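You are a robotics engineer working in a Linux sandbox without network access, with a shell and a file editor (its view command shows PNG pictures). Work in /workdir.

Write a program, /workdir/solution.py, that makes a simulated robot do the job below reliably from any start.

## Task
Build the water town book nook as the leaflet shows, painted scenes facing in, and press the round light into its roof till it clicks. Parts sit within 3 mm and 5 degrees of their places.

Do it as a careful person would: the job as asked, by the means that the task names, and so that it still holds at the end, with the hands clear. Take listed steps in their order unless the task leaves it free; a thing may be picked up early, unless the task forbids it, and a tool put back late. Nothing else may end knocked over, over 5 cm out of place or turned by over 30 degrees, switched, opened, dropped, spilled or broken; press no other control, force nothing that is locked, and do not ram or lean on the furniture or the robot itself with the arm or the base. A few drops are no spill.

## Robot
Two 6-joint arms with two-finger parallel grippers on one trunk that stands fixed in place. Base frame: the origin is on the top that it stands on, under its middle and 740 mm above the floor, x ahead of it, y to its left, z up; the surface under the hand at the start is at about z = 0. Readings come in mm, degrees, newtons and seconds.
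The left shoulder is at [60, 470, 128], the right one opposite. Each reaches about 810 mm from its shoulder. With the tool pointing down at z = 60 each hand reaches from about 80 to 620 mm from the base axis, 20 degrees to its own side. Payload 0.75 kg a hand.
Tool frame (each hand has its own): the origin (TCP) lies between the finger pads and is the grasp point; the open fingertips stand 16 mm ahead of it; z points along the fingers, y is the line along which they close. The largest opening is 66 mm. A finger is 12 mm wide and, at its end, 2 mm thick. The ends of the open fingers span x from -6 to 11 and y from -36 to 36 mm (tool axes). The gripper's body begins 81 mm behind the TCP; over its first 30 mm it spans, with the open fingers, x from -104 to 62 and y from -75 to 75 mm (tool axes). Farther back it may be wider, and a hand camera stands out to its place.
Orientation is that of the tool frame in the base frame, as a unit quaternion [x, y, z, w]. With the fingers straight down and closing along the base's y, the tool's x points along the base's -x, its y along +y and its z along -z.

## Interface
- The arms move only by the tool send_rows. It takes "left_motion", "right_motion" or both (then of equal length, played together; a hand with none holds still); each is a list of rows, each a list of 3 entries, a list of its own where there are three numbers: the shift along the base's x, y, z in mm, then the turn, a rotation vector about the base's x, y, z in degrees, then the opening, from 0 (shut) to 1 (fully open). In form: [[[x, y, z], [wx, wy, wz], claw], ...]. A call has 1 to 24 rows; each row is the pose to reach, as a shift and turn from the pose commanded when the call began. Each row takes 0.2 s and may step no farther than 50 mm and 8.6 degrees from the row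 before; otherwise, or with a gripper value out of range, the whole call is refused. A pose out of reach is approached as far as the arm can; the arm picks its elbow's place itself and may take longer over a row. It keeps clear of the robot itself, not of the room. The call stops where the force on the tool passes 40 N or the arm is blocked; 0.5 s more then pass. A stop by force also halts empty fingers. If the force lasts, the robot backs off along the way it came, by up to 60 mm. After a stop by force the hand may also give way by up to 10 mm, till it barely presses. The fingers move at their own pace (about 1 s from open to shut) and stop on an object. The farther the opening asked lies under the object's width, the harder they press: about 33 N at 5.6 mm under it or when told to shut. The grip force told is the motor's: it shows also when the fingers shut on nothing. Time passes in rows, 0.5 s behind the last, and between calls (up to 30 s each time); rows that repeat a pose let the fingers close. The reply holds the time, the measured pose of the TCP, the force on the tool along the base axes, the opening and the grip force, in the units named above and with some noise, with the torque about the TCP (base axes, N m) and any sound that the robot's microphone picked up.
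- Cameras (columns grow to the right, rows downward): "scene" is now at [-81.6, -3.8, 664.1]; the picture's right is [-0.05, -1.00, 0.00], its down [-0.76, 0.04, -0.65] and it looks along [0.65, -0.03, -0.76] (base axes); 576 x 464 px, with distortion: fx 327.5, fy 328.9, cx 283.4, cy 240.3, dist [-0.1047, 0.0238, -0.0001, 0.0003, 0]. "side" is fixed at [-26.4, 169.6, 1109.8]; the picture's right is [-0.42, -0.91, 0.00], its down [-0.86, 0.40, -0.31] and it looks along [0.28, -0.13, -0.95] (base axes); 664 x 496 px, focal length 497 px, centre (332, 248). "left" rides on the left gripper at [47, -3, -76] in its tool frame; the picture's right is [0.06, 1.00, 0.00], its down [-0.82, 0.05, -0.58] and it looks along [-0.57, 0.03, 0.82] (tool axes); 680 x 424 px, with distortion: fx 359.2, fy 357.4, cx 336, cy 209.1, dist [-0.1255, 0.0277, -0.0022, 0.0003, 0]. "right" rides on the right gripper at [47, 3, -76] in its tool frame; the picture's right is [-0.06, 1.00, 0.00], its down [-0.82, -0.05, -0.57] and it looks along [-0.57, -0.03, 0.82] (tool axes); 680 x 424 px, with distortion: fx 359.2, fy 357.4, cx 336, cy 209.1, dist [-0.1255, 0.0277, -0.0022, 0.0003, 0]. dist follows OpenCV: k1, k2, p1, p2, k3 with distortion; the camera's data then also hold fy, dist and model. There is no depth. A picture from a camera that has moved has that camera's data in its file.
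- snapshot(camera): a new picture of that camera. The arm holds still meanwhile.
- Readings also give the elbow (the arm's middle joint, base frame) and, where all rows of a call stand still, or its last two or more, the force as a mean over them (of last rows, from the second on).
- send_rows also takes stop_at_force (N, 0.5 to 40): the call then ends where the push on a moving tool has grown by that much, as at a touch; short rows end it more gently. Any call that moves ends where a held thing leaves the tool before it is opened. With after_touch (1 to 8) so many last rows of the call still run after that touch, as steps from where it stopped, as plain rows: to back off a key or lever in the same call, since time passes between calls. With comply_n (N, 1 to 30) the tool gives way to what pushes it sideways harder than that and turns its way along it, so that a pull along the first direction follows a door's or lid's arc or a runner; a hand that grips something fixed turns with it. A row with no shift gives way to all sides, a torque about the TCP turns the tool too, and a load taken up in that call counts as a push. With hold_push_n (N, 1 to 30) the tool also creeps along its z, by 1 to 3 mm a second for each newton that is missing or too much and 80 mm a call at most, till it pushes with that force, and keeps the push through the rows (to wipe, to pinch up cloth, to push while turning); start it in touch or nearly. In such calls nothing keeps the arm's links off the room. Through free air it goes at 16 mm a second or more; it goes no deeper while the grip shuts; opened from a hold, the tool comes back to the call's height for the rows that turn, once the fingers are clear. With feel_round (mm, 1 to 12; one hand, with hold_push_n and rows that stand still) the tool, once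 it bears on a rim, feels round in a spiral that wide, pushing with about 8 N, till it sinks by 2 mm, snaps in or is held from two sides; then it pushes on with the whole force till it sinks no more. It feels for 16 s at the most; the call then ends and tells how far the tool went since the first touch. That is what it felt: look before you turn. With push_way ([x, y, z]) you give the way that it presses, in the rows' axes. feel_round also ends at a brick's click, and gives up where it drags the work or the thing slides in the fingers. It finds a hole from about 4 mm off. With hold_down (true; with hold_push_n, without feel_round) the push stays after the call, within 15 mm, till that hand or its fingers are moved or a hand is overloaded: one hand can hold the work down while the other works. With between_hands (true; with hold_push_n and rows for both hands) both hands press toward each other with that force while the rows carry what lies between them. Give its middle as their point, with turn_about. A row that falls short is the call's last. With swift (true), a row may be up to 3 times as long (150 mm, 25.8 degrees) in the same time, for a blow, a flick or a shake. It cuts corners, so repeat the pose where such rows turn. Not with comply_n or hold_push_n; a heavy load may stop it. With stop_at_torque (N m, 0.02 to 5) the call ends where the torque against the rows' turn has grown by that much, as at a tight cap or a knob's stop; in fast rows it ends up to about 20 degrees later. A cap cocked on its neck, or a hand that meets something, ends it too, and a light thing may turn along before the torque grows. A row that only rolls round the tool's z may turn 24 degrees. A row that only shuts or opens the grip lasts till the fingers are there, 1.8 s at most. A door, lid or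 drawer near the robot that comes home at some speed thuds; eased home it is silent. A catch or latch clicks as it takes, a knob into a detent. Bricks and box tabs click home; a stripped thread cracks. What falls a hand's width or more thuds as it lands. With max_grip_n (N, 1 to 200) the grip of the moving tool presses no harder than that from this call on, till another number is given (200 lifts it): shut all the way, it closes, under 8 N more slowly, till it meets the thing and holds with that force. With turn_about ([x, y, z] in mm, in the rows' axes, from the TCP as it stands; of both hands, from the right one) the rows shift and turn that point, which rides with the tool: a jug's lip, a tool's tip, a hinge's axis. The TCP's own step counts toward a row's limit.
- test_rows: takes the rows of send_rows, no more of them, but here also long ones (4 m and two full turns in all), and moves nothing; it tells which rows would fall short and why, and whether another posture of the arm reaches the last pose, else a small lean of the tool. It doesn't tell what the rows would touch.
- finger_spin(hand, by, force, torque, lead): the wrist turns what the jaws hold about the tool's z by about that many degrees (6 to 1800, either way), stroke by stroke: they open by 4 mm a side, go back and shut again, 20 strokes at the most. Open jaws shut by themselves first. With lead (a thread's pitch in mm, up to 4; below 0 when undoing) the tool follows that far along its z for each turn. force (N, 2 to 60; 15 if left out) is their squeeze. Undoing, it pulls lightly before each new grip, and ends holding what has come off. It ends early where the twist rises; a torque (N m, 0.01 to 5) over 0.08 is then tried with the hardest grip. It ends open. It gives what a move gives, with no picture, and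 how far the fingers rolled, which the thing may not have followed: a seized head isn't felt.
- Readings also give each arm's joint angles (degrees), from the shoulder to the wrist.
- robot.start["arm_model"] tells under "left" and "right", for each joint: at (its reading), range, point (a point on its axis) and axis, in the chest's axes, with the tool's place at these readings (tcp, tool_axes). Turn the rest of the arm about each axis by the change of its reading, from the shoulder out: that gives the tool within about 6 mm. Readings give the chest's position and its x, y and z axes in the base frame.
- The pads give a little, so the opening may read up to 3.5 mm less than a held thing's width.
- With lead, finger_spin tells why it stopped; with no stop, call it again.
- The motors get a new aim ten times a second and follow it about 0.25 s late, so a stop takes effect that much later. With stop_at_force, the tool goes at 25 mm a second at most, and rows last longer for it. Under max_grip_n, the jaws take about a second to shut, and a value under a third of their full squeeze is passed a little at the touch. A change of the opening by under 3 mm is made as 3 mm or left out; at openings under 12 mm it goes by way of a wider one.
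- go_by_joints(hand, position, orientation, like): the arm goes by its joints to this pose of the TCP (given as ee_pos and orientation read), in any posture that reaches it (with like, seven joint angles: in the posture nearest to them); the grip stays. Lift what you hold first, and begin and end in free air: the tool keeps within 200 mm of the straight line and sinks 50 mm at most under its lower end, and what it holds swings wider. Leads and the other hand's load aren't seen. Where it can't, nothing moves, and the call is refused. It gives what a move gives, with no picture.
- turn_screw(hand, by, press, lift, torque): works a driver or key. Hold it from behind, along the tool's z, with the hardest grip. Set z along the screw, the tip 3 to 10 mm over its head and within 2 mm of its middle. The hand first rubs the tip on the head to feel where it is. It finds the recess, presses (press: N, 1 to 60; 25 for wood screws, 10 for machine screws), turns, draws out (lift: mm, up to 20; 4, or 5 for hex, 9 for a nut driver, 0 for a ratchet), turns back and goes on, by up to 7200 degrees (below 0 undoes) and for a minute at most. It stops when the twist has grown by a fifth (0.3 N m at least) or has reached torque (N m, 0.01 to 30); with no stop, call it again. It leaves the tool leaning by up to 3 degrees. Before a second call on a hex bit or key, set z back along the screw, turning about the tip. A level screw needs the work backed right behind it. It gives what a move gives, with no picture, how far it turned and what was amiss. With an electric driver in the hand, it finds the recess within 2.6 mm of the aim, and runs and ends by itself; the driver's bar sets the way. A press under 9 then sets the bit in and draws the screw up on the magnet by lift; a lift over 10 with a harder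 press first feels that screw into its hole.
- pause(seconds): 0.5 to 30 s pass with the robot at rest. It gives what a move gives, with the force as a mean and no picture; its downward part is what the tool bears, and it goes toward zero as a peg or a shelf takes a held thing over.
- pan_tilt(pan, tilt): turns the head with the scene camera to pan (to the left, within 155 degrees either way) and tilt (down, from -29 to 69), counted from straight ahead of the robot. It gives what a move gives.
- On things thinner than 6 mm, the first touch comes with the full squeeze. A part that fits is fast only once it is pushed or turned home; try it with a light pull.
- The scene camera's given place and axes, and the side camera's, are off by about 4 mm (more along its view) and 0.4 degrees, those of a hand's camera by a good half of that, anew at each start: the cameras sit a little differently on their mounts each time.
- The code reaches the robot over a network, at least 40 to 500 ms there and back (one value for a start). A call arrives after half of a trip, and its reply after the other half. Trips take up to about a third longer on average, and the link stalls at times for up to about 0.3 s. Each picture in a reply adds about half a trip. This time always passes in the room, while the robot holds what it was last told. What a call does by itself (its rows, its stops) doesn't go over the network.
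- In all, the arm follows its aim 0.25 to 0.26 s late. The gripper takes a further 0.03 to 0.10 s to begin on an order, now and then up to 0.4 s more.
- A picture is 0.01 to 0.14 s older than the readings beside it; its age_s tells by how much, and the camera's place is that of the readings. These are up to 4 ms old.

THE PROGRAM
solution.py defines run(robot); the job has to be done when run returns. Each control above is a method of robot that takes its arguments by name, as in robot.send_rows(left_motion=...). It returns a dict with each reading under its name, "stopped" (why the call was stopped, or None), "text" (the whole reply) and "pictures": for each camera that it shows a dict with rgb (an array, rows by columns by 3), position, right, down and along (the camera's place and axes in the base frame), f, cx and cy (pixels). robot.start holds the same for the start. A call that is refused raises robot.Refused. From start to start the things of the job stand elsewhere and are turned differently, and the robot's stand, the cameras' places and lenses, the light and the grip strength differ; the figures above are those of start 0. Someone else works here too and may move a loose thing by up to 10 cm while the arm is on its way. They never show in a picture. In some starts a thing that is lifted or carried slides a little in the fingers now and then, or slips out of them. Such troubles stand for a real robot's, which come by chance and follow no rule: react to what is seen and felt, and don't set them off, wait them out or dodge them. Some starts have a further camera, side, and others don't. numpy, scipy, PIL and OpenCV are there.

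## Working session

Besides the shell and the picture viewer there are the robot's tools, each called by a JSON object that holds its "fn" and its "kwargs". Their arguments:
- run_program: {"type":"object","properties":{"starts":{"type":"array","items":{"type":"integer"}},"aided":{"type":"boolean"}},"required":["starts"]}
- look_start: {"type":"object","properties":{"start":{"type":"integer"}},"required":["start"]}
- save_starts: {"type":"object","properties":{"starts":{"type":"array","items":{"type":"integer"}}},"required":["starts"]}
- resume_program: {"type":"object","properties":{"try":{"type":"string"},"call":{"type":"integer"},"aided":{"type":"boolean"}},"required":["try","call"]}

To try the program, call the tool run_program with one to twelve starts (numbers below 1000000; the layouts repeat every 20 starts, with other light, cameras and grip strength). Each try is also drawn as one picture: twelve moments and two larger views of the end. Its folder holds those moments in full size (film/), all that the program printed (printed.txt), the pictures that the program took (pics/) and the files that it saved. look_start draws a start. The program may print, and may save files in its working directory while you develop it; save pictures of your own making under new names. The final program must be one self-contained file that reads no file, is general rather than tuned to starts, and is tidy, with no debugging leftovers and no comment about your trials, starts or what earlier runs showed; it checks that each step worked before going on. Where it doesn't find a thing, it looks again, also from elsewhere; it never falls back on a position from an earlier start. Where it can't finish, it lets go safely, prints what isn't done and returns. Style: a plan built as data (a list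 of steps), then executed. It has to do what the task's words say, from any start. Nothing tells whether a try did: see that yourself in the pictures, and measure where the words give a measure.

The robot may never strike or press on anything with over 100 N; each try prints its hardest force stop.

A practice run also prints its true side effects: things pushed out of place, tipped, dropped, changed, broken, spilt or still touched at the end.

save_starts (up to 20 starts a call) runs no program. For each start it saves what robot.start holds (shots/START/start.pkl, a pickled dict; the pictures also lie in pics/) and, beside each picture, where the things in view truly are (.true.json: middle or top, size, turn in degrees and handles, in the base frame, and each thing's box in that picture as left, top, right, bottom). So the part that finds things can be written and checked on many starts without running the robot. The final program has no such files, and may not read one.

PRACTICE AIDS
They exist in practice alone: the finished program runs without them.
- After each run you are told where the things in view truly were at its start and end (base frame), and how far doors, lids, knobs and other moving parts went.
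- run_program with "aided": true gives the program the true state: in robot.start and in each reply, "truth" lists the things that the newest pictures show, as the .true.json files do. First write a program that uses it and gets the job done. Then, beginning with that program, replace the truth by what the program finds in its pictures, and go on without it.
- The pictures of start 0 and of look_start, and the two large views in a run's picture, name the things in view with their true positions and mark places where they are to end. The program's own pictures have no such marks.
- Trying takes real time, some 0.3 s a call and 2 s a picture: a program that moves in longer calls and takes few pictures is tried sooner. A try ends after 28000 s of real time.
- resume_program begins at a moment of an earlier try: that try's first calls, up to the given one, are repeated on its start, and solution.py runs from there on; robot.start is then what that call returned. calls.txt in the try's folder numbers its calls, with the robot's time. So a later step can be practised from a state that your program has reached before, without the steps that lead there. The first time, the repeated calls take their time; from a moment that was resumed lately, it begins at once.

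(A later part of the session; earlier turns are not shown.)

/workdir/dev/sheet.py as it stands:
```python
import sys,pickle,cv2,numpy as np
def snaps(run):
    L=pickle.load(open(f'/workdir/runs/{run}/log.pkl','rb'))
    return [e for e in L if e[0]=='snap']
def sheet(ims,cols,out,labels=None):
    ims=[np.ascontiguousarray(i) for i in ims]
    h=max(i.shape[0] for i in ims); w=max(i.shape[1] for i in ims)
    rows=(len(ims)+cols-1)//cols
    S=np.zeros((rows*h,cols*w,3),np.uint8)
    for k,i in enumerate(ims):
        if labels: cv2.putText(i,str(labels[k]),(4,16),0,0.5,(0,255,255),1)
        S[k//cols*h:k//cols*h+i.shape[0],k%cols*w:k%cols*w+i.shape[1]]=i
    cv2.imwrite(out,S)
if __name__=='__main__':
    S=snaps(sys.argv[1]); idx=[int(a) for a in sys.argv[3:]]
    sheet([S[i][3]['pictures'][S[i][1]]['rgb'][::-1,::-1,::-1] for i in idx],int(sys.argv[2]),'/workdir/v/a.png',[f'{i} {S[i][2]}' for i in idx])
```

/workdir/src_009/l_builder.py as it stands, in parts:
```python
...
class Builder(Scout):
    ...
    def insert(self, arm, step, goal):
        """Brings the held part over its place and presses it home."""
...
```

View /workdir/v/a.png

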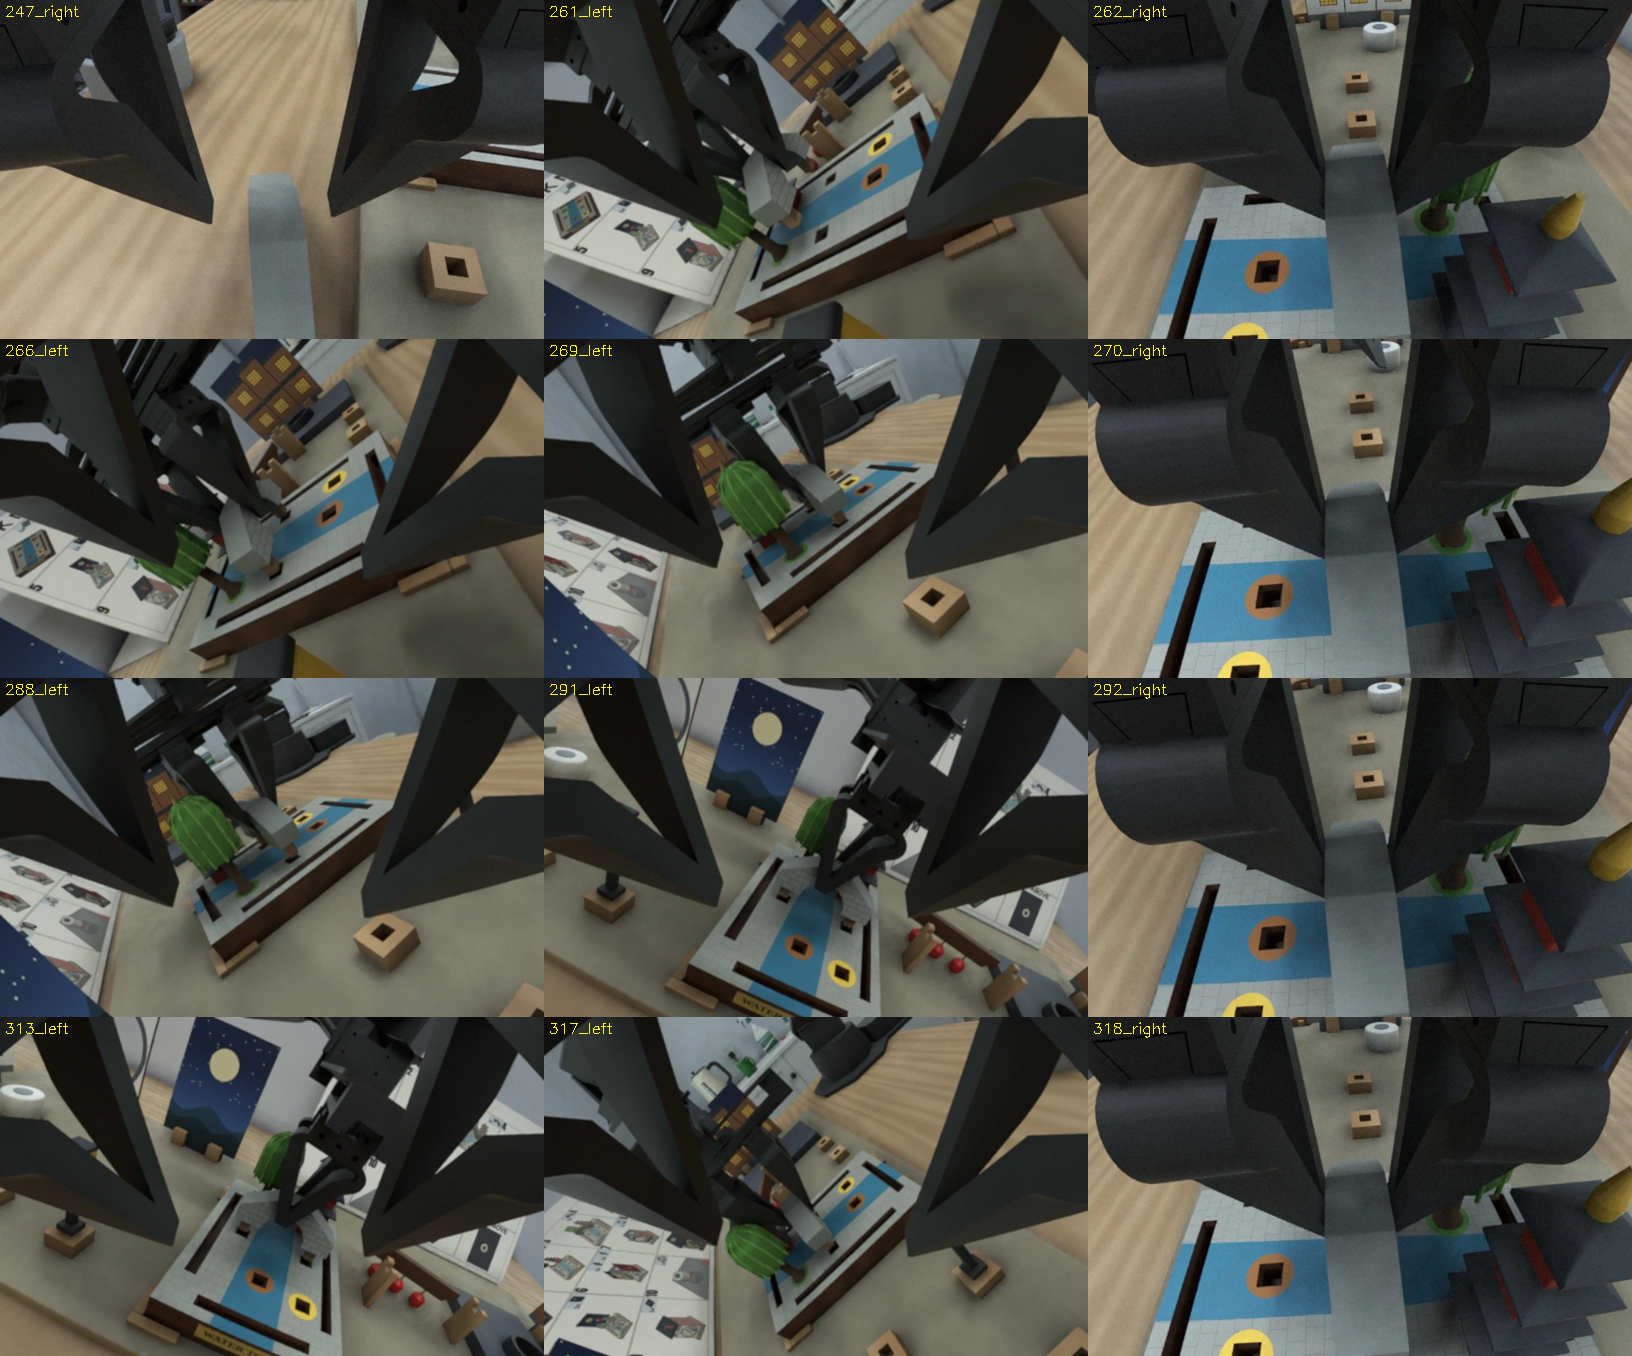

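View /workdir/v/b.png

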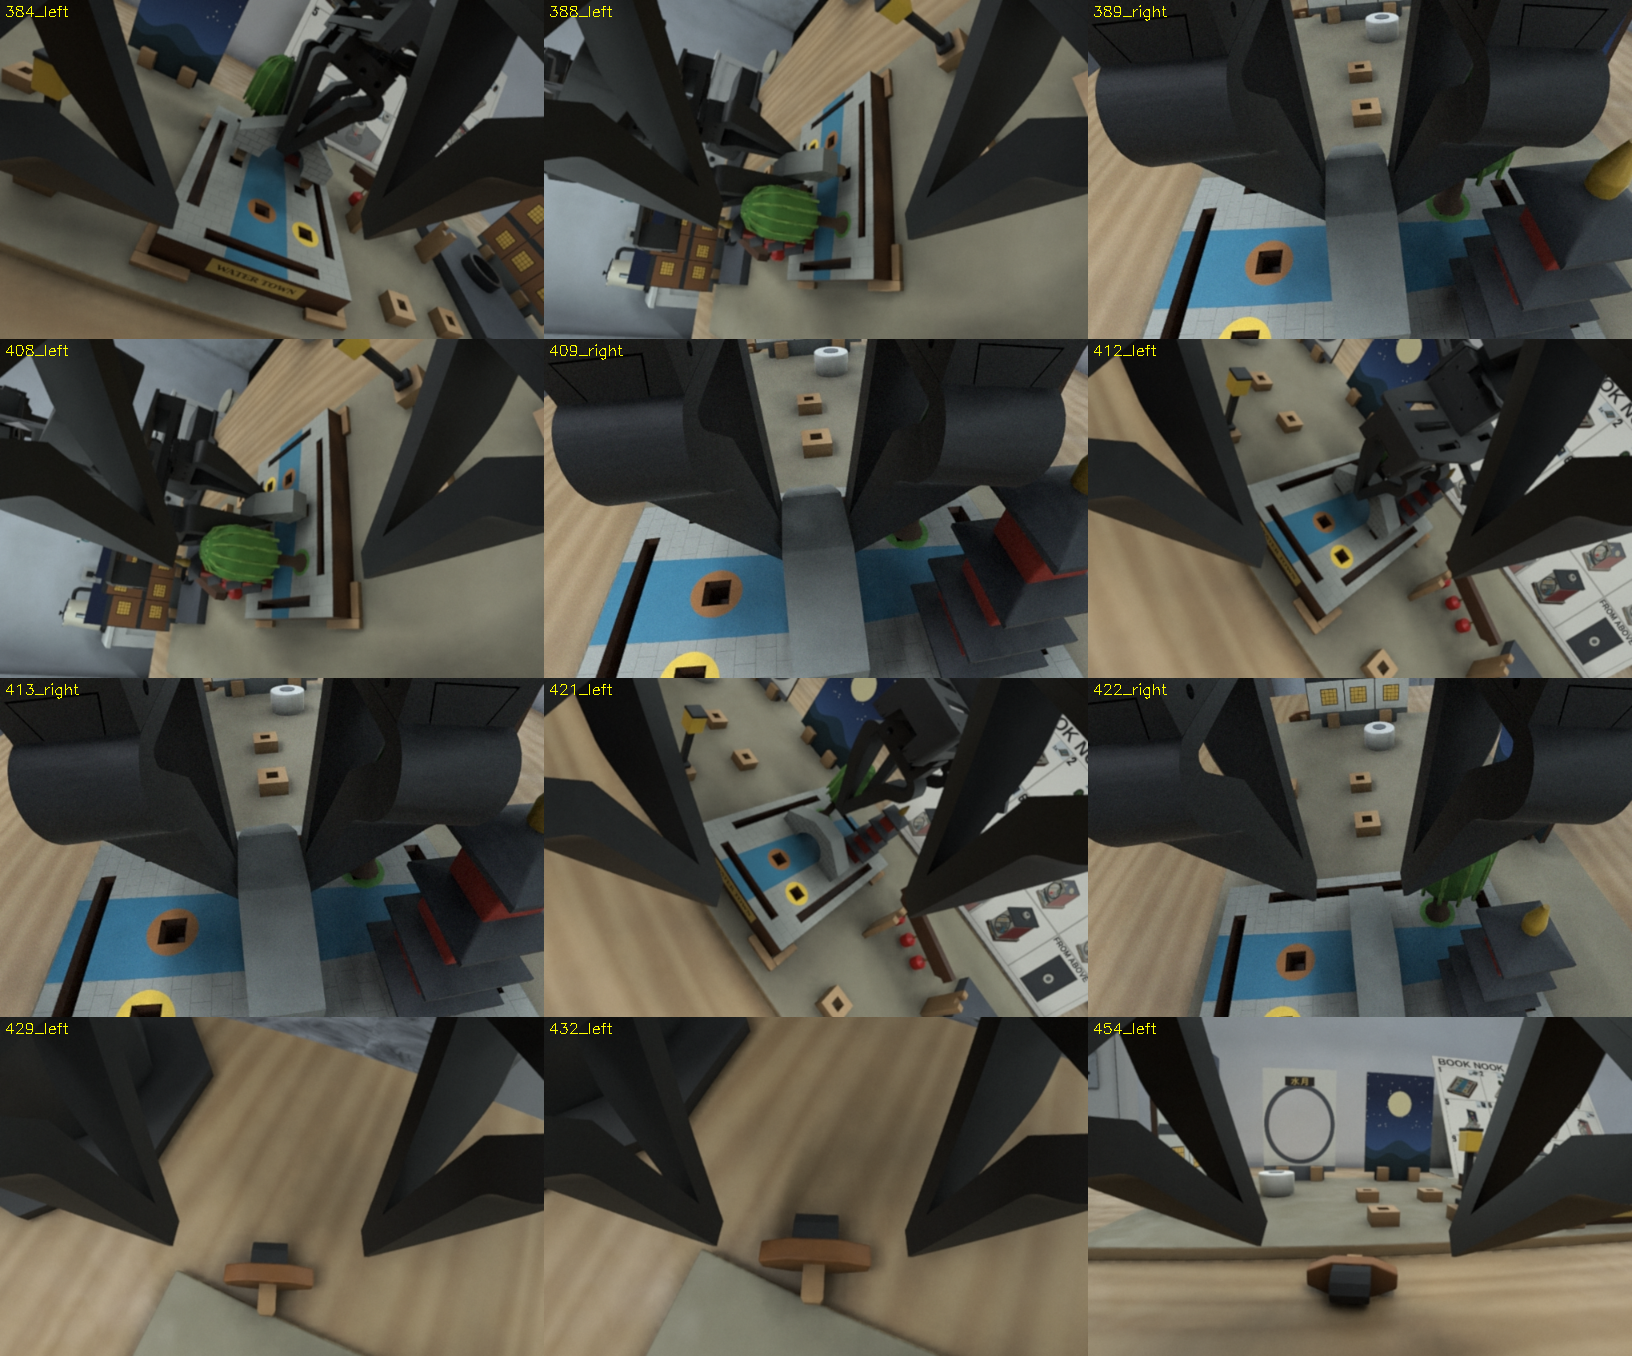

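{"fn": "run_program", "kwargs": {"starts": [1001,1003,1005,1007,1009,1011,1013,1015,1017,1019], "aided": false}}

```text
start 1001: the program ran to its end; ended at 1549 s after 724 calls; force stops 0; side effects: none; picture: runs/020_start1001/film.png
truly, at the start (base frame, mm): red pagoda middle [392.0, 271.0, 59.0], turned -80.0 degrees; willow tree middle [613.0, 444.0, 18.0], turned 24.0 degrees; lamp post middle [255.0, 100.0, 48.0], turned -90.0 degrees; canal boat middle [200.0, 322.0, 19.0], turned -156.0 degrees; arched bridge middle [227.0, -195.0, 28.0], turned -174.0 degrees; night sky panel middle [475.0, 100.0, 91.0], turned -90.0 degrees; moon gate panel middle [475.0, 250.0, 91.0], turned -90.0 degrees; green side wall middle [350.0, 350.0, 91.0], turned -90.0 degrees; red side wall middle [360.0, -420.0, 91.0], turned 90.0 degrees; lantern beam middle [463.0, -193.0, 31.0], turned -145.0 degrees; nook roof middle [330.0, -325.0, 23.0], turned -90.0 degrees; round light middle [319.0, 294.0, 22.0], turned 174.0 degrees; nook plinth middle [320.0, -35.0, 20.0], turned -90.0 degrees; nook kit board middle [360.0, -35.0, 28.0], turned -90.0 degrees; book nook leaflet middle [625.0, -235.0, 133.0], turned -90.0 degrees
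truly, at the end (base frame, mm): red pagoda middle [372.0, -61.0, 67.0], turned -180.0 degrees; willow tree middle [367.0, -8.0, 65.0], turned 0.0 degrees; lamp post middle [274.0, -66.0, 56.0], turned 180.0 degrees; canal boat middle [279.0, -30.0, 36.0], turned 90.0 degrees; arched bridge middle [324.0, -35.0, 40.0], turned 90.0 degrees; night sky panel middle [398.0, -34.0, 99.0], turned -90.0 degrees; moon gate panel middle [242.0, -34.0, 99.0], turned -90.0 degrees; green side wall middle [320.0, 16.0, 99.0], turned -90.0 degrees; red side wall middle [320.0, -84.0, 99.0], turned 90.0 degrees; lantern beam middle [320.0, -34.0, 159.0], turned -90.0 degrees; nook roof middle [319.0, -34.0, 185.0], turned -90.0 degrees; round light middle [319.0, -34.0, 198.0], turned 72.0 degrees; book nook leaflet middle [625.0, -235.0, 133.0], turned -90.0 degrees
The book nook is built.

start 1003: the program ran to its end; ended at 1220 s after 672 calls; force stops 0; side effects: none; picture: runs/020_start1003/film.png
truly, at the start (base frame, mm): red pagoda middle [408.0, 68.0, 59.0], turned 61.0 degrees; willow tree middle [368.0, 255.0, 27.0], turned 36.0 degrees; lamp post middle [255.0, 100.0, 48.0], turned -90.0 degrees; canal boat middle [164.0, 79.0, 19.0], turned 176.0 degrees; arched bridge middle [287.0, -195.0, 32.0], turned -105.0 degrees; night sky panel middle [475.0, 100.0, 91.0], turned -90.0 degrees; moon gate panel middle [475.0, 250.0, 91.0], turned -90.0 degrees; green side wall middle [350.0, 350.0, 91.0], turned -90.0 degrees; red side wall middle [360.0, -420.0, 91.0], turned 90.0 degrees; lantern beam middle [451.0, -225.0, 31.0], turned -88.0 degrees; nook roof middle [330.0, -325.0, 23.0], turned -90.0 degrees; round light middle [394.0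, 183.0, 22.0], turned -70.0 degrees; nook plinth middle [320.0, -35.0, 20.0], turned -90.0 degrees; nook kit board middle [360.0, -35.0, 28.0], turned -90.0 degrees; book nook leaflet middle [625.0, -235.0, 133.0], turned -90.0 degrees
truly, at the end (base frame, mm): red pagoda middle [371.0, -63.0, 67.0], turned -1.0 degrees; willow tree middle [366.0, -9.0, 65.0], turned 90.0 degrees; lamp post middle [273.0, -66.0, 56.0], turned -180.0 degrees; canal boat middle [279.0, -31.0, 36.0], turned 90.0 degrees; arched bridge middle [323.0, -35.0, 40.0], turned -90.0 degrees; night sky panel middle [397.0, -35.0, 99.0], turned -90.0 degrees; moon gate panel middle [241.0, -36.0, 99.0], turned -90.0 degrees; green side wall middle [319.0, 14.0, 99.0], turned -90.0 degrees; red side wall middle [319.0, -85.0, 99.0], turned 90.0 degrees; lantern beam middle [319.0, -36.0, 159.0], turned -90.0 degrees; nook roof middle [318.0, -36.0, 185.0], turned -90.0 degrees; round light middle [318.0, -36.0, 198.0], turned -9.0 degrees; book nook leaflet middle [625.0, -235.0, 133.0], turned -90.0 degrees
The book nook is built.

start 1005: the program ran to its end; ended at 1550 s after 785 calls; force stops 0; side effects: none; picture: runs/020_start1005/film.png
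truly, at the start (base frame, mm): red pagoda middle [408.0, 114.0, 59.0], turned 1.0 degrees; willow tree middle [360.0, 282.0, 27.0], turned 46.0 degrees; lamp post middle [255.0, 100.0, 48.0], turned -90.0 degrees; canal boat middle [102.0, 96.0, 19.0], turned 99.0 degrees; arched bridge middle [219.0, -213.0, 28.0], turned 21.0 degrees; night sky panel middle [475.0, 100.0, 91.0], turned -90.0 degrees; moon gate panel middle [475.0, 250.0, 91.0], turned -90.0 degrees; green side wall middle [350.0, 350.0, 91.0], turned -90.0 degrees; red side wall middle [360.0, -420.0, 91.0], turned 90.0 degrees; lantern beam middle [392.0, -178.0, 31.0], turned -105.0 degrees; nook roof middle [330.0, -325.0, 23.0], turned -90.0 degrees; round light middle [359.0, 205.0, 22.0], turned 172.0 degrees; nook plinth middle [320.0, -35.0, 20.0], turned -90.0 degrees; nook kit board middle [360.0, -35.0, 28.0], turned -90.0 degrees; book nook leaflet middle [625.0, -235.0, 133.0], turned -90.0 degrees
truly, at the end (base frame, mm): red pagoda middle [371.0, -61.0, 67.0], turned -90.0 degrees; willow tree middle [366.0, -8.0, 65.0], turned 90.0 degrees; lamp post middle [273.0, -66.0, 56.0], turned 180.0 degrees; canal boat middle [279.0, -30.0, 36.0], turned -90.0 degrees; arched bridge middle [323.0, -34.0, 40.0], turned -90.0 degrees; night sky panel middle [397.0, -34.0, 99.0], turned -90.0 degrees; moon gate panel middle [241.0, -34.0, 99.0], turned -90.0 degrees; green side wall middle [319.0, 15.0, 99.0], turned -90.0 degrees; red side wall middle [319.0, -85.0, 99.0], turned 90.0 degrees; lantern beam middle [319.0, -35.0, 159.0], turned -90.0 degrees; nook roof middle [318.0, -35.0, 185.0], turned -90.0 degrees; round light middle [318.0, -35.0, 198.0], turned 52.0 degrees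; book nook leaflet middle [625.0, -235.0, 133.0], turned -90.0 degrees
The book nook is built.

start 1007: the program ran to its end; ended at 1351 s after 716 calls; force stops 0; side effects: none; picture: runs/020_start1007/film.png
truly, at the start (base frame, mm): red pagoda middle [302.0, 291.0, 59.0], turned 51.0 degrees; willow tree middle [390.0, 216.0, 27.0], turned 95.0 degrees; lamp post middle [255.0, 100.0, 48.0], turned -90.0 degrees; canal boat middle [85.0, 80.0, 19.0], turned -68.0 degrees; arched bridge middle [184.0, -224.0, 28.0], turned -180.0 degrees; night sky panel middle [475.0, 100.0, 91.0], turned -90.0 degrees; moon gate panel middle [475.0, 250.0, 91.0], turned -90.0 degrees; green side wall middle [350.0, 350.0, 91.0], turned -90.0 degrees; red side wall middle [360.0, -420.0, 91.0], turned 90.0 degrees; lantern beam middle [323.0, -371.0, 31.0], turned -157.0 degrees; nook roof middle [440.0, -201.0, 23.0], turned 1.0 degrees; round light middle [293.0, 174.0, 22.0], turned 108.0 degrees; nook plinth middle [320.0, -35.0, 20.0], turned -90.0 degrees; nook kit board middle [360.0, -35.0, 28.0], turned -90.0 degrees; book nook leaflet middle [625.0, -235.0, 133.0], turned -90.0 degrees
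truly, at the end (base frame, mm): red pagoda middle [371.0, -62.0, 67.0], turned -90.0 degrees; willow tree middle [366.0, -9.0, 65.0], turned 90.0 degrees; lamp post middle [273.0, -66.0, 56.0], turned 179.0 degrees; canal boat middle [279.0, -32.0, 36.0], turned 90.0 degrees; arched bridge middle [323.0, -35.0, 40.0], turned 90.0 degrees; night sky panel middle [397.0, -35.0, 99.0], turned -90.0 degrees; moon gate panel middle [241.0, -35.0, 99.0], turned -90.0 degrees; green side wall middle [319.0, 15.0, 99.0], turned -90.0 degrees; red side wall middle [319.0, -85.0, 99.0], turned 90.0 degrees; lantern beam middle [319.0, -35.0, 159.0], turned -90.0 degrees; nook roof middle [317.0, -34.0, 185.0], turned 90.0 degrees; round light middle [317.0, -34.0, 198.0], turned 43.0 degrees; book nook leaflet middle [625.0, -235.0, 133.0], turned -90.0 degrees
The book nook is built.

start 1009: the program ran to its end; ended at 1359 s after 675 calls; force stops 0; side effects: none; picture: runs/020_start1009/film.png
truly, at the start (base frame, mm): red pagoda middle [468.0, -85.0, 59.0], turned 132.0 degrees; willow tree middle [623.0, 199.0, 18.0], turned -177.0 degrees; lamp post middle [255.0, 50.0, 48.0], turned -90.0 degrees; canal boat middle [241.0, 145.0, 28.0], turned 61.0 degrees; arched bridge middle [176.0, -234.0, 23.0], turned 63.0 degrees; night sky panel middle [475.0, 50.0, 91.0], turned -90.0 degrees; moon gate panel middle [475.0, 200.0, 91.0], turned -90.0 degrees; green side wall middle [350.0, 300.0, 91.0], turned -90.0 degrees; red side wall middle [360.0, -470.0, 91.0], turned 90.0 degrees; lantern beam middle [382.0, -281.0, 31.0], turned -13.0 degrees; nook roof middle [330.0, -375.0, 23.0], turned -90.0 degrees; round light middle [412.0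, 90.0, 22.0], turned -99.0 degrees; nook plinth middle [320.0, -85.0, 20.0], turned -90.0 degrees; nook kit board middle [360.0, -85.0, 28.0], turned -90.0 degrees; book nook leaflet middle [625.0, -285.0, 133.0], turned -90.0 degrees
truly, at the end (base frame, mm): red pagoda middle [372.0, -111.0, 67.0], turned 180.0 degrees; willow tree middle [367.0, -58.0, 65.0], turned 0.0 degrees; lamp post middle [273.0, -115.0, 56.0], turned 180.0 degrees; canal boat middle [279.0, -80.0, 36.0], turned -90.0 degrees; arched bridge middle [324.0, -84.0, 40.0], turned 90.0 degrees; night sky panel middle [397.0, -84.0, 99.0], turned -90.0 degrees; moon gate panel middle [241.0, -84.0, 99.0], turned -90.0 degrees; green side wall middle [319.0, -34.0, 99.0], turned -90.0 degrees; red side wall middle [319.0, -134.0, 99.0], turned 90.0 degrees; lantern beam middle [319.0, -85.0, 159.0], turned 90.0 degrees; nook roof middle [318.0, -85.0, 185.0], turned 90.0 degrees; round light middle [318.0, -85.0, 198.0], turned -69.0 degrees; book nook leaflet middle [625.0, -285.0, 133.0], turned -90.0 degrees
The book nook is built.

start 1011: the program ran to its end; ended at 1494 s after 787 calls; force stops 0; side effects: none; picture: runs/020_start1011/film.png
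truly, at the start (base frame, mm): red pagoda middle [398.0, 160.0, 59.0], turned 136.0 degrees; willow tree middle [481.0, 344.0, 27.0], turned -130.0 degrees; lamp post middle [255.0, 100.0, 48.0], turned -90.0 degrees; canal boat middle [233.0, 264.0, 28.0], turned 135.0 degrees; arched bridge middle [170.0, -153.0, 23.0], turned 23.0 degrees; night sky panel middle [475.0, 100.0, 91.0], turned -90.0 degrees; moon gate panel middle [475.0, 250.0, 91.0], turned -90.0 degrees; green side wall middle [350.0, 350.0, 91.0], turned -90.0 degrees; red side wall middle [360.0, -420.0, 91.0], turned 90.0 degrees; lantern beam middle [406.0, -179.0, 31.0], turned 111.0 degrees; nook roof middle [330.0, -325.0, 23.0], turned -90.0 degrees; round light middle [424.0, 278.0, 22.0], turned 81.0 degrees; nook plinth middle [320.0, -35.0, 20.0], turned -90.0 degrees; nook kit board middle [360.0, -35.0, 28.0], turned -90.0 degrees; book nook leaflet middle [625.0, -235.0, 133.0], turned -90.0 degrees
truly, at the end (base frame, mm): red pagoda middle [373.0, -61.0, 67.0], turned 0.0 degrees; willow tree middle [368.0, -8.0, 65.0], turned -180.0 degrees; lamp post middle [275.0, -65.0, 56.0], turned 180.0 degrees; canal boat middle [280.0, -30.0, 36.0], turned 90.0 degrees; arched bridge middle [324.0, -34.0, 40.0], turned -90.0 degrees; night sky panel middle [398.0, -34.0, 99.0], turned -90.0 degrees; moon gate panel middle [242.0, -34.0, 99.0], turned -90.0 degrees; green side wall middle [320.0, 15.0, 99.0], turned -90.0 degrees; red side wall middle [320.0, -84.0, 99.0], turned 90.0 degrees; lantern beam middle [320.0, -35.0, 159.0], turned 90.0 degrees; nook roof middle [319.0, -35.0, 185.0], turned -90.0 degrees; round light middle [319.0, -35.0, 198.0], turned -19.0 degrees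; book nook leaflet middle [625.0, -235.0, 133.0], turned -90.0 degrees
roof: the right arm stopped: stopped in row 5 (right hand): the held thing left the tool; the commanded pose is now the measured one
light: the light is not where it was
The book nook is built.

start 1013: the program ran to its end; ended at 1446 s after 761 calls; force stops 0; side effects: none; picture: runs/020_start1013/film.png
truly, at the start (base frame, mm): red pagoda middle [324.0, 132.0, 59.0], turned -25.0 degrees; willow tree middle [365.0, 212.0, 27.0], turned 94.0 degrees; lamp post middle [255.0, 100.0, 48.0], turned -90.0 degrees; canal boat middle [236.0, 317.0, 28.0], turned 117.0 degrees; arched bridge middle [280.0, -157.0, 32.0], turned -175.0 degrees; night sky panel middle [475.0, 100.0, 91.0], turned -90.0 degrees; moon gate panel middle [475.0, 250.0, 91.0], turned -90.0 degrees; green side wall middle [350.0, 350.0, 91.0], turned -90.0 degrees; red side wall middle [360.0, -420.0, 91.0], turned 90.0 degrees; lantern beam middle [481.0, -336.0, 31.0], turned -109.0 degrees; nook roof middle [330.0, -325.0, 23.0], turned -90.0 degrees; round light middle [304.0, 297.0, 22.0], turned 82.0 degrees; nook plinth middle [320.0, -35.0, 20.0], turned -90.0 degrees; nook kit board middle [360.0, -35.0, 28.0], turned -90.0 degrees; book nook leaflet middle [624.0, -249.0, 133.0], turned -90.0 degrees
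truly, at the end (base frame, mm): red pagoda middle [371.0, -61.0, 67.0], turned -1.0 degrees; willow tree middle [366.0, -8.0, 65.0], turned 90.0 degrees; lamp post middle [273.0, -65.0, 56.0], turned 180.0 degrees; canal boat middle [279.0, -30.0, 36.0], turned 91.0 degrees; arched bridge middle [323.0, -34.0, 40.0], turned -90.0 degrees; night sky panel middle [397.0, -34.0, 99.0], turned -90.0 degrees; moon gate panel middle [241.0, -34.0, 99.0], turned -90.0 degrees; green side wall middle [319.0, 16.0, 99.0], turned -90.0 degrees; red side wall middle [319.0, -84.0, 99.0], turned 90.0 degrees; lantern beam middle [319.0, -33.0, 159.0], turned -90.0 degrees; nook roof middle [317.0, -33.0, 185.0], turned -90.0 degrees; round light middle [317.0, -33.0, 198.0], turned -34.0 degrees; book nook leaflet middle [624.0, -249.0, 133.0], turned -90.0 degrees
The book nook is built.

start 1015: the program ran to its end; ended at 1419 s after 751 calls; force stops 0; side effects: none; picture: runs/020_start1015/film.png
truly, at the start (base frame, mm): red pagoda middle [518.0, 245.0, 50.0], turned -148.0 degrees; willow tree middle [409.0, 205.0, 27.0], turned 57.0 degrees; lamp post middle [255.0, 100.0, 48.0], turned -90.0 degrees; canal boat middle [183.0, 198.0, 19.0], turned 48.0 degrees; arched bridge middle [216.0, -159.0, 28.0], turned -119.0 degrees; night sky panel middle [475.0, 100.0, 91.0], turned -90.0 degrees; moon gate panel middle [475.0, 250.0, 91.0], turned -90.0 degrees; green side wall middle [350.0, 350.0, 91.0], turned -90.0 degrees; red side wall middle [360.0, -420.0, 91.0], turned 90.0 degrees; lantern beam middle [494.0, -218.0, 31.0], turned 77.0 degrees; nook roof middle [330.0, -325.0, 23.0], turned -90.0 degrees; round light middle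 [324.0, 271.0, 22.0], turned -108.0 degrees; nook plinth middle [320.0, -35.0, 20.0], turned -90.0 degrees; nook kit board middle [360.0, -35.0, 28.0], turned -90.0 degrees; book nook leaflet middle [625.0, -235.0, 133.0], turned -90.0 degrees
truly, at the end (base frame, mm): red pagoda middle [372.0, -62.0, 67.0], turned -91.0 degrees; willow tree middle [367.0, -9.0, 65.0], turned 0.0 degrees; lamp post middle [273.0, -66.0, 56.0], turned 179.0 degrees; canal boat middle [279.0, -31.0, 36.0], turned -90.0 degrees; arched bridge middle [323.0, -35.0, 40.0], turned 90.0 degrees; night sky panel middle [397.0, -35.0, 99.0], turned -90.0 degrees; moon gate panel middle [241.0, -34.0, 99.0], turned -90.0 degrees; green side wall middle [319.0, 15.0, 99.0], turned -90.0 degrees; red side wall middle [319.0, -85.0, 99.0], turned 90.0 degrees; lantern beam middle [319.0, -35.0, 159.0], turned 90.0 degrees; nook roof middle [318.0, -35.0, 185.0], turned -90.0 degrees; round light middle [318.0, -35.0, 198.0], turned 132.0 degrees; book nook leaflet middle [625.0, -235.0, 133.0], turned -90.0 degrees
tree: the tree is not where it was
light: the light is not where it was
The book nook is built.

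start 1017: the program ran to its end; ended at 1663 s after 735 calls; force stops 0; side effects: none; picture: runs/020_start1017/film.png
truly, at the start (base frame, mm): red pagoda middle [312.0, 59.0, 59.0], turned -176.0 degrees; willow tree middle [424.0, 81.0, 27.0], turned -160.0 degrees; lamp post middle [255.0, 100.0, 48.0], turned -90.0 degrees; canal boat middle [241.0, 223.0, 28.0], turned 97.0 degrees; arched bridge middle [231.0, -177.0, 32.0], turned 95.0 degrees; night sky panel middle [475.0, 100.0, 91.0], turned -90.0 degrees; moon gate panel middle [475.0, 250.0, 91.0], turned -90.0 degrees; green side wall middle [350.0, 350.0, 91.0], turned -90.0 degrees; red side wall middle [360.0, -420.0, 91.0], turned 90.0 degrees; lantern beam middle [489.0, -213.0, 31.0], turned 74.0 degrees; nook roof middle [330.0, -325.0, 23.0], turned -90.0 degrees; round light middle [326.0, 293.0, 22.0], turned 40.0 degrees; nook plinth middle [320.0, -35.0, 20.0], turned -90.0 degrees; nook kit board middle [360.0, -35.0, 28.0], turned -90.0 degrees; book nook leaflet middle [625.0, -235.0, 133.0], turned -90.0 degrees
truly, at the end (base frame, mm): red pagoda middle [372.0, -61.0, 67.0], turned 179.0 degrees; willow tree middle [367.0, -8.0, 65.0], turned 0.0 degrees; lamp post middle [274.0, -65.0, 56.0], turned 179.0 degrees; canal boat middle [280.0, -30.0, 36.0], turned -90.0 degrees; arched bridge middle [324.0, -34.0, 40.0], turned 90.0 degrees; night sky panel middle [398.0, -34.0, 99.0], turned -90.0 degrees; moon gate panel middle [242.0, -34.0, 99.0], turned -90.0 degrees; green side wall middle [320.0, 16.0, 99.0], turned -90.0 degrees; red side wall middle [320.0, -84.0, 99.0], turned 90.0 degrees; lantern beam middle [320.0, -34.0, 159.0], turned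 90.0 degrees; nook roof middle [318.0, -34.0, 185.0], turned -90.0 degrees; round light middle [318.0, -34.0, 198.0], turned 81.0 degrees; book nook leaflet middle [625.0, -235.0, 133.0], turned -90.0 degrees
The book nook is built.

start 1019: the program ran to its end; ended at 1309 s after 677 calls; force stops 0; side effects: none; picture: runs/020_start1019/film.png
truly, at the start (base frame, mm): red pagoda middle [399.0, 95.0, 59.0], turned 70.0 degrees; willow tree middle [399.0, 162.0, 27.0], turned -78.0 degrees; lamp post middle [255.0, 100.0, 48.0], turned -90.0 degrees; canal boat middle [227.0, 206.0, 28.0], turned -141.0 degrees; arched bridge middle [286.0, -151.0, 32.0], turned 75.0 degrees; night sky panel middle [475.0, 100.0, 91.0], turned -90.0 degrees; moon gate panel middle [475.0, 250.0, 91.0], turned -90.0 degrees; green side wall middle [350.0, 350.0, 91.0], turned -90.0 degrees; red side wall middle [360.0, -420.0, 91.0], turned 90.0 degrees; lantern beam middle [442.0, -131.0, 31.0], turned -177.0 degrees; nook roof middle [330.0, -325.0, 23.0], turned -90.0 degrees; round light middle [477.0, 393.0, 20.0], turned -151.0 degrees; nook plinth middle [320.0, -35.0, 20.0], turned -90.0 degrees; nook kit board middle [360.0, -35.0, 28.0], turned -90.0 degrees; book nook leaflet middle [625.0, -235.0, 133.0], turned -90.0 degrees
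truly, at the end (base frame, mm): red pagoda middle [371.0, -61.0, 67.0], turned 0.0 degrees; willow tree middle [366.0, -8.0, 65.0], turned 90.0 degrees; lamp post middle [273.0, -66.0, 56.0], turned -180.0 degrees; canal boat middle [279.0, -30.0, 36.0], turned 90.0 degrees; arched bridge middle [323.0, -35.0, 40.0], turned 90.0 degrees; night sky panel middle [397.0, -34.0, 99.0], turned -90.0 degrees; moon gate panel middle [241.0, -34.0, 99.0], turned -90.0 degrees; green side wall middle [319.0, 15.0, 99.0], turned -90.0 degrees; red side wall middle [319.0, -85.0, 99.0], turned 90.0 degrees; lantern beam middle [319.0, -34.0, 159.0], turned 90.0 degrees; nook roof middle [319.0, -34.0, 185.0], turned -90.0 degrees; round light middle [319.0, -34.0, 198.0], turned 80.0 degrees; book nook leaflet middle [625.0, -235.0, 133.0], turned -90.0 degrees
The book nook is built.
```

```bash
cd /workdir
for d in runs/019_start* runs/020_start*; do cmp -s $d/solution.py solution.py || echo "DIFFERS $d"; done; echo "same-file check done"
python - <<'E'
import numpy as np, cv2, glob, sys
sys.path.insert(0,'dev')
from sheet import sheet
# end positions as the run reply gave them: pagoda tree lamp boat bridge sky gate green red beam roof light
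place=np.array([(52,-27),(47,26),(-46,-31),(-40,4),(4,0),(78,0),(-78,0),(0,50),(0,-50),(0,0),(0,0),(0,0)])
names='pagoda tree lamp boat bridge sky gate green red beam roof light'.split()
ends={
1001:((320,-35),[(372,-61),(367,-8),(274,-66),(279,-30),(324,-35),(398,-34),(242,-34),(320,16),(320,-84),(320,-34),(319,-34),(319,-34)]),
1003:((320,-35),[(371,-63),(366,-9),(273,-66),(279,-31),(323,-35),(397,-35),(241,-36),(319,14),(319,-85),(319,-36),(318,-36),(318,-36)]),
1005:((320,-35),[(371,-61),(366,-8),(273,-66),(279,-30),(323,-34),(397,-34),(241,-34),(319,15),(319,-85),(319,-35),(318,-35),(318,-35)]),
1007:((320,-35),[(371,-62),(366,-9),(273,-66),(279,-32),(323,-35),(397,-35),(241,-35),(319,15),(319,-85),(319,-35),(317,-34),(317,-34)]),
1009:((320,-85),[(372,-111),(367,-58),(273,-115),(279,-80),(324,-84),(397,-84),(241,-84),(319,-34),(319,-134),(319,-85),(318,-85),(318,-85)]),
1011:((320,-35),[(373,-61),(368,-8),(275,-65),(280,-30),(324,-34),(398,-34),(242,-34),(320,15),(320,-84),(320,-35),(319,-35),(319,-35)]),
1013:((320,-35),[(371,-61),(366,-8),(273,-65),(279,-30),(323,-34),(397,-34),(241,-34),(319,16),(319,-84),(319,-33),(317,-33),(317,-33)]),
1015:((320,-35),[(372,-62),(367,-9),(273,-66),(279,-31),(323,-35),(397,-35),(241,-34),(319,15),(319,-85),(319,-35),(318,-35),(318,-35)]),
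1017:((320,-35),[(372,-61),(367,-8),(274,-65),(280,-30),(324,-34),(398,-34),(242,-34),(320,16),(320,-84),(320,-34),(318,-34),(318,-34)]),
1019:((320,-35),[(371,-61),(366,-8),(273,-66),(279,-30),(323,-35),(397,-34),(241,-34),(319,15),(319,-85),(319,-34),(319,-34),(319,-34)]),
}
for s,(p0,e) in ends.items():
    d=np.array(e)-place; p=d[:5].mean(0); off=np.linalg.norm(d-p,axis=1); off0=np.linalg.norm(d-p0,axis=1)
    print(s,'plinth shifted',(p-p0).round(1),'worst',names[off.argmax()],off.max().round(1),'| from the plinth\'s first place',off0.max().round(1))
ims=[]
for s in ends:
    f=cv2.imread(f'runs/020_start{s}/film.png'); ims.append(f[600:1000,70:570])
sheet(ims,4,'v/a.png',list(ends))
E
```

```text
same-file check done
1001 plinth shifted [-0.2  0.6] worst boat 0.9 | from the plinth's first place 1.4
1003 plinth shifted [-1.  -0.2] worst roof 1.3 | from the plinth's first place 2.2
1005 plinth shifted [-1.   0.8] worst roof 1.3 | from the plinth's first place 2.0
1007 plinth shifted [-1.  -0.2] worst roof 2.3 | from the plinth's first place 3.2
1009 plinth shifted [-0.4  1. ] worst roof 1.9 | from the plinth's first place 2.0
1011 plinth shifted [0.6 1. ] worst roof 1.9 | from the plinth's first place 1.4
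1013 plinth shifted [-1.  1.] worst roof 2.2 | from the plinth's first place 3.6
1015 plinth shifted [-0.6  0. ] worst roof 1.4 | from the plinth's first place 2.0
1017 plinth shifted [0. 1.] worst roof 2.0 | from the plinth's first place 2.2
1019 plinth shifted [-1.   0.6] worst lamp 0.6 | from the plinth's first place 1.4
```

View /workdir/v/a.png

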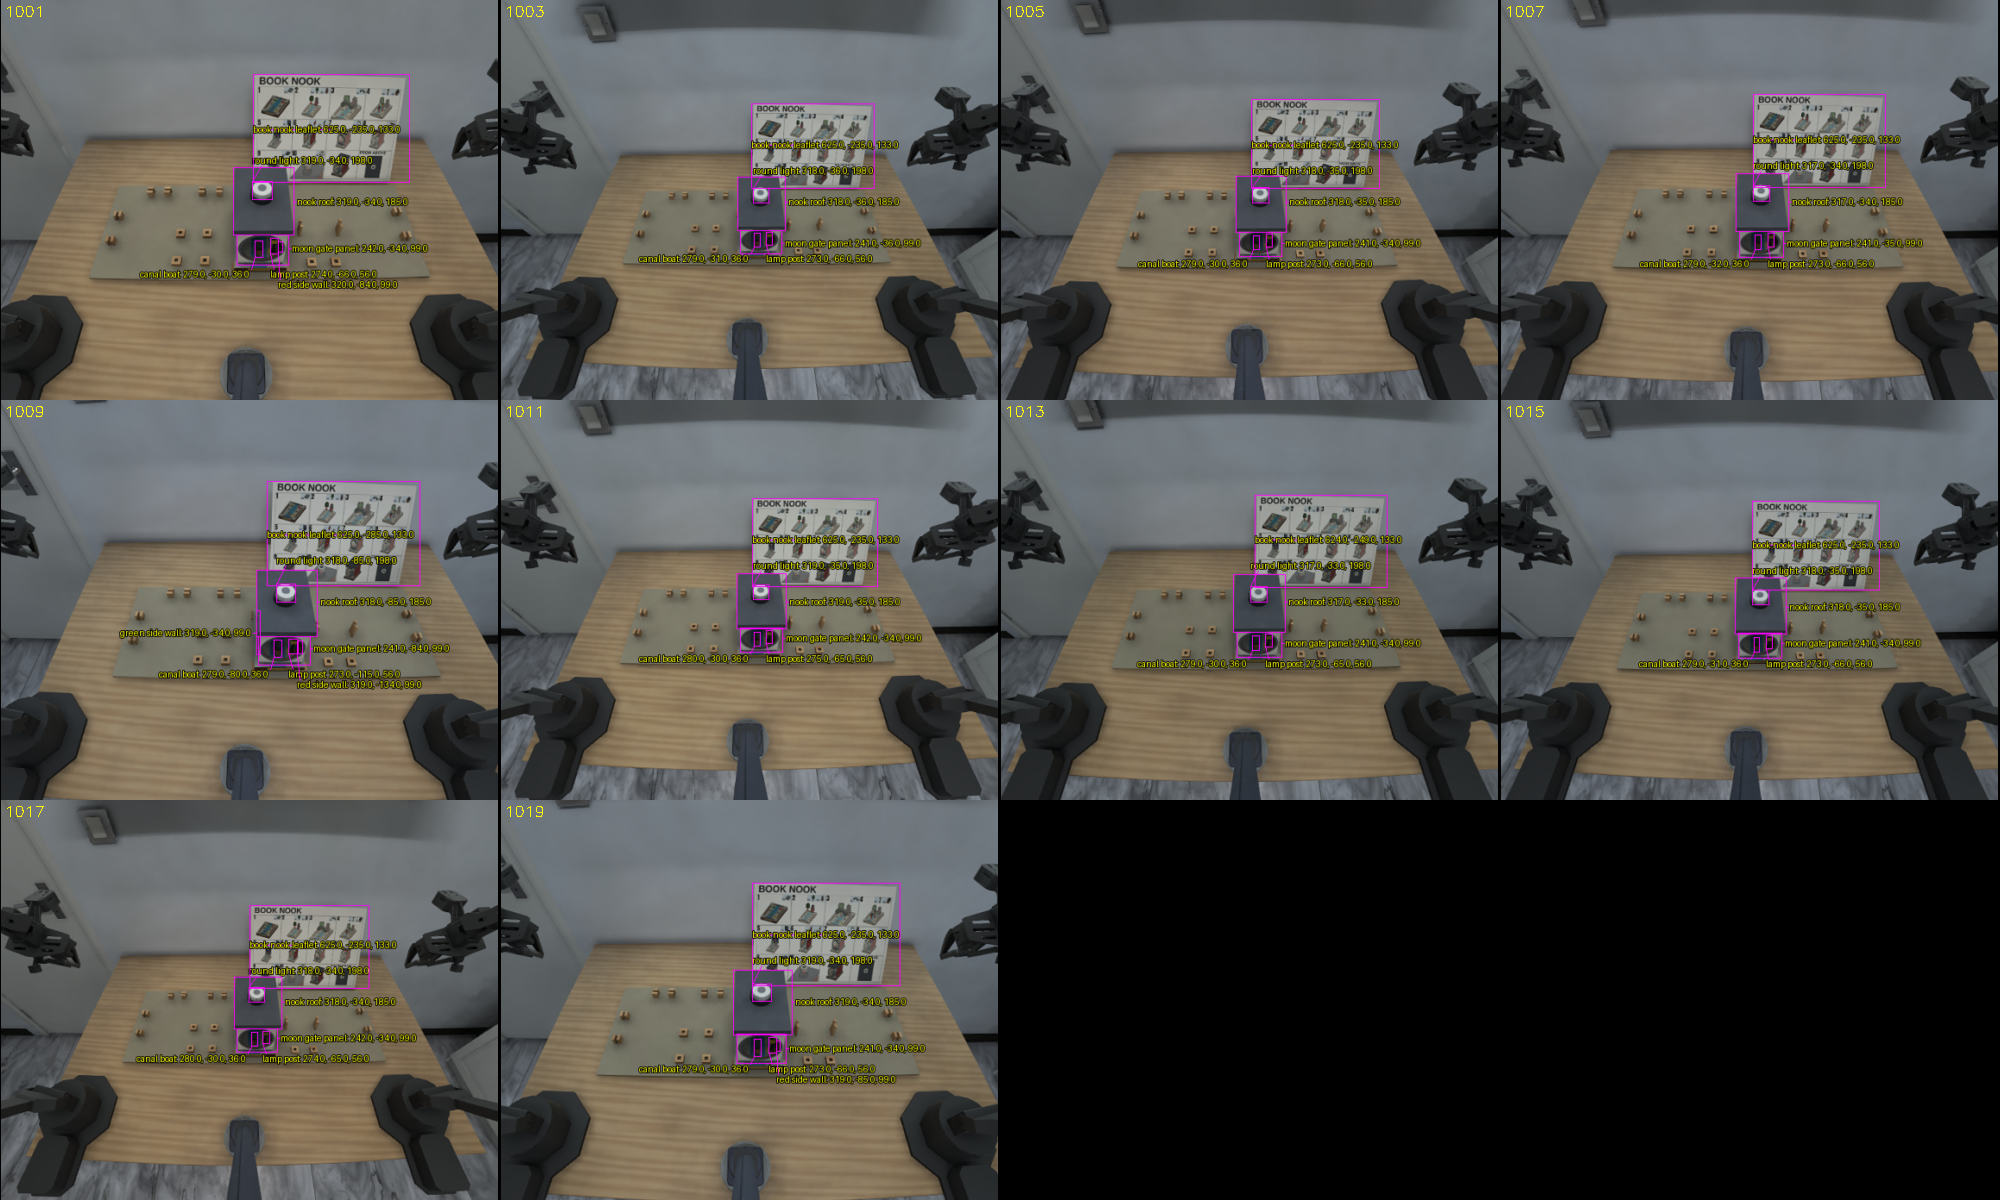

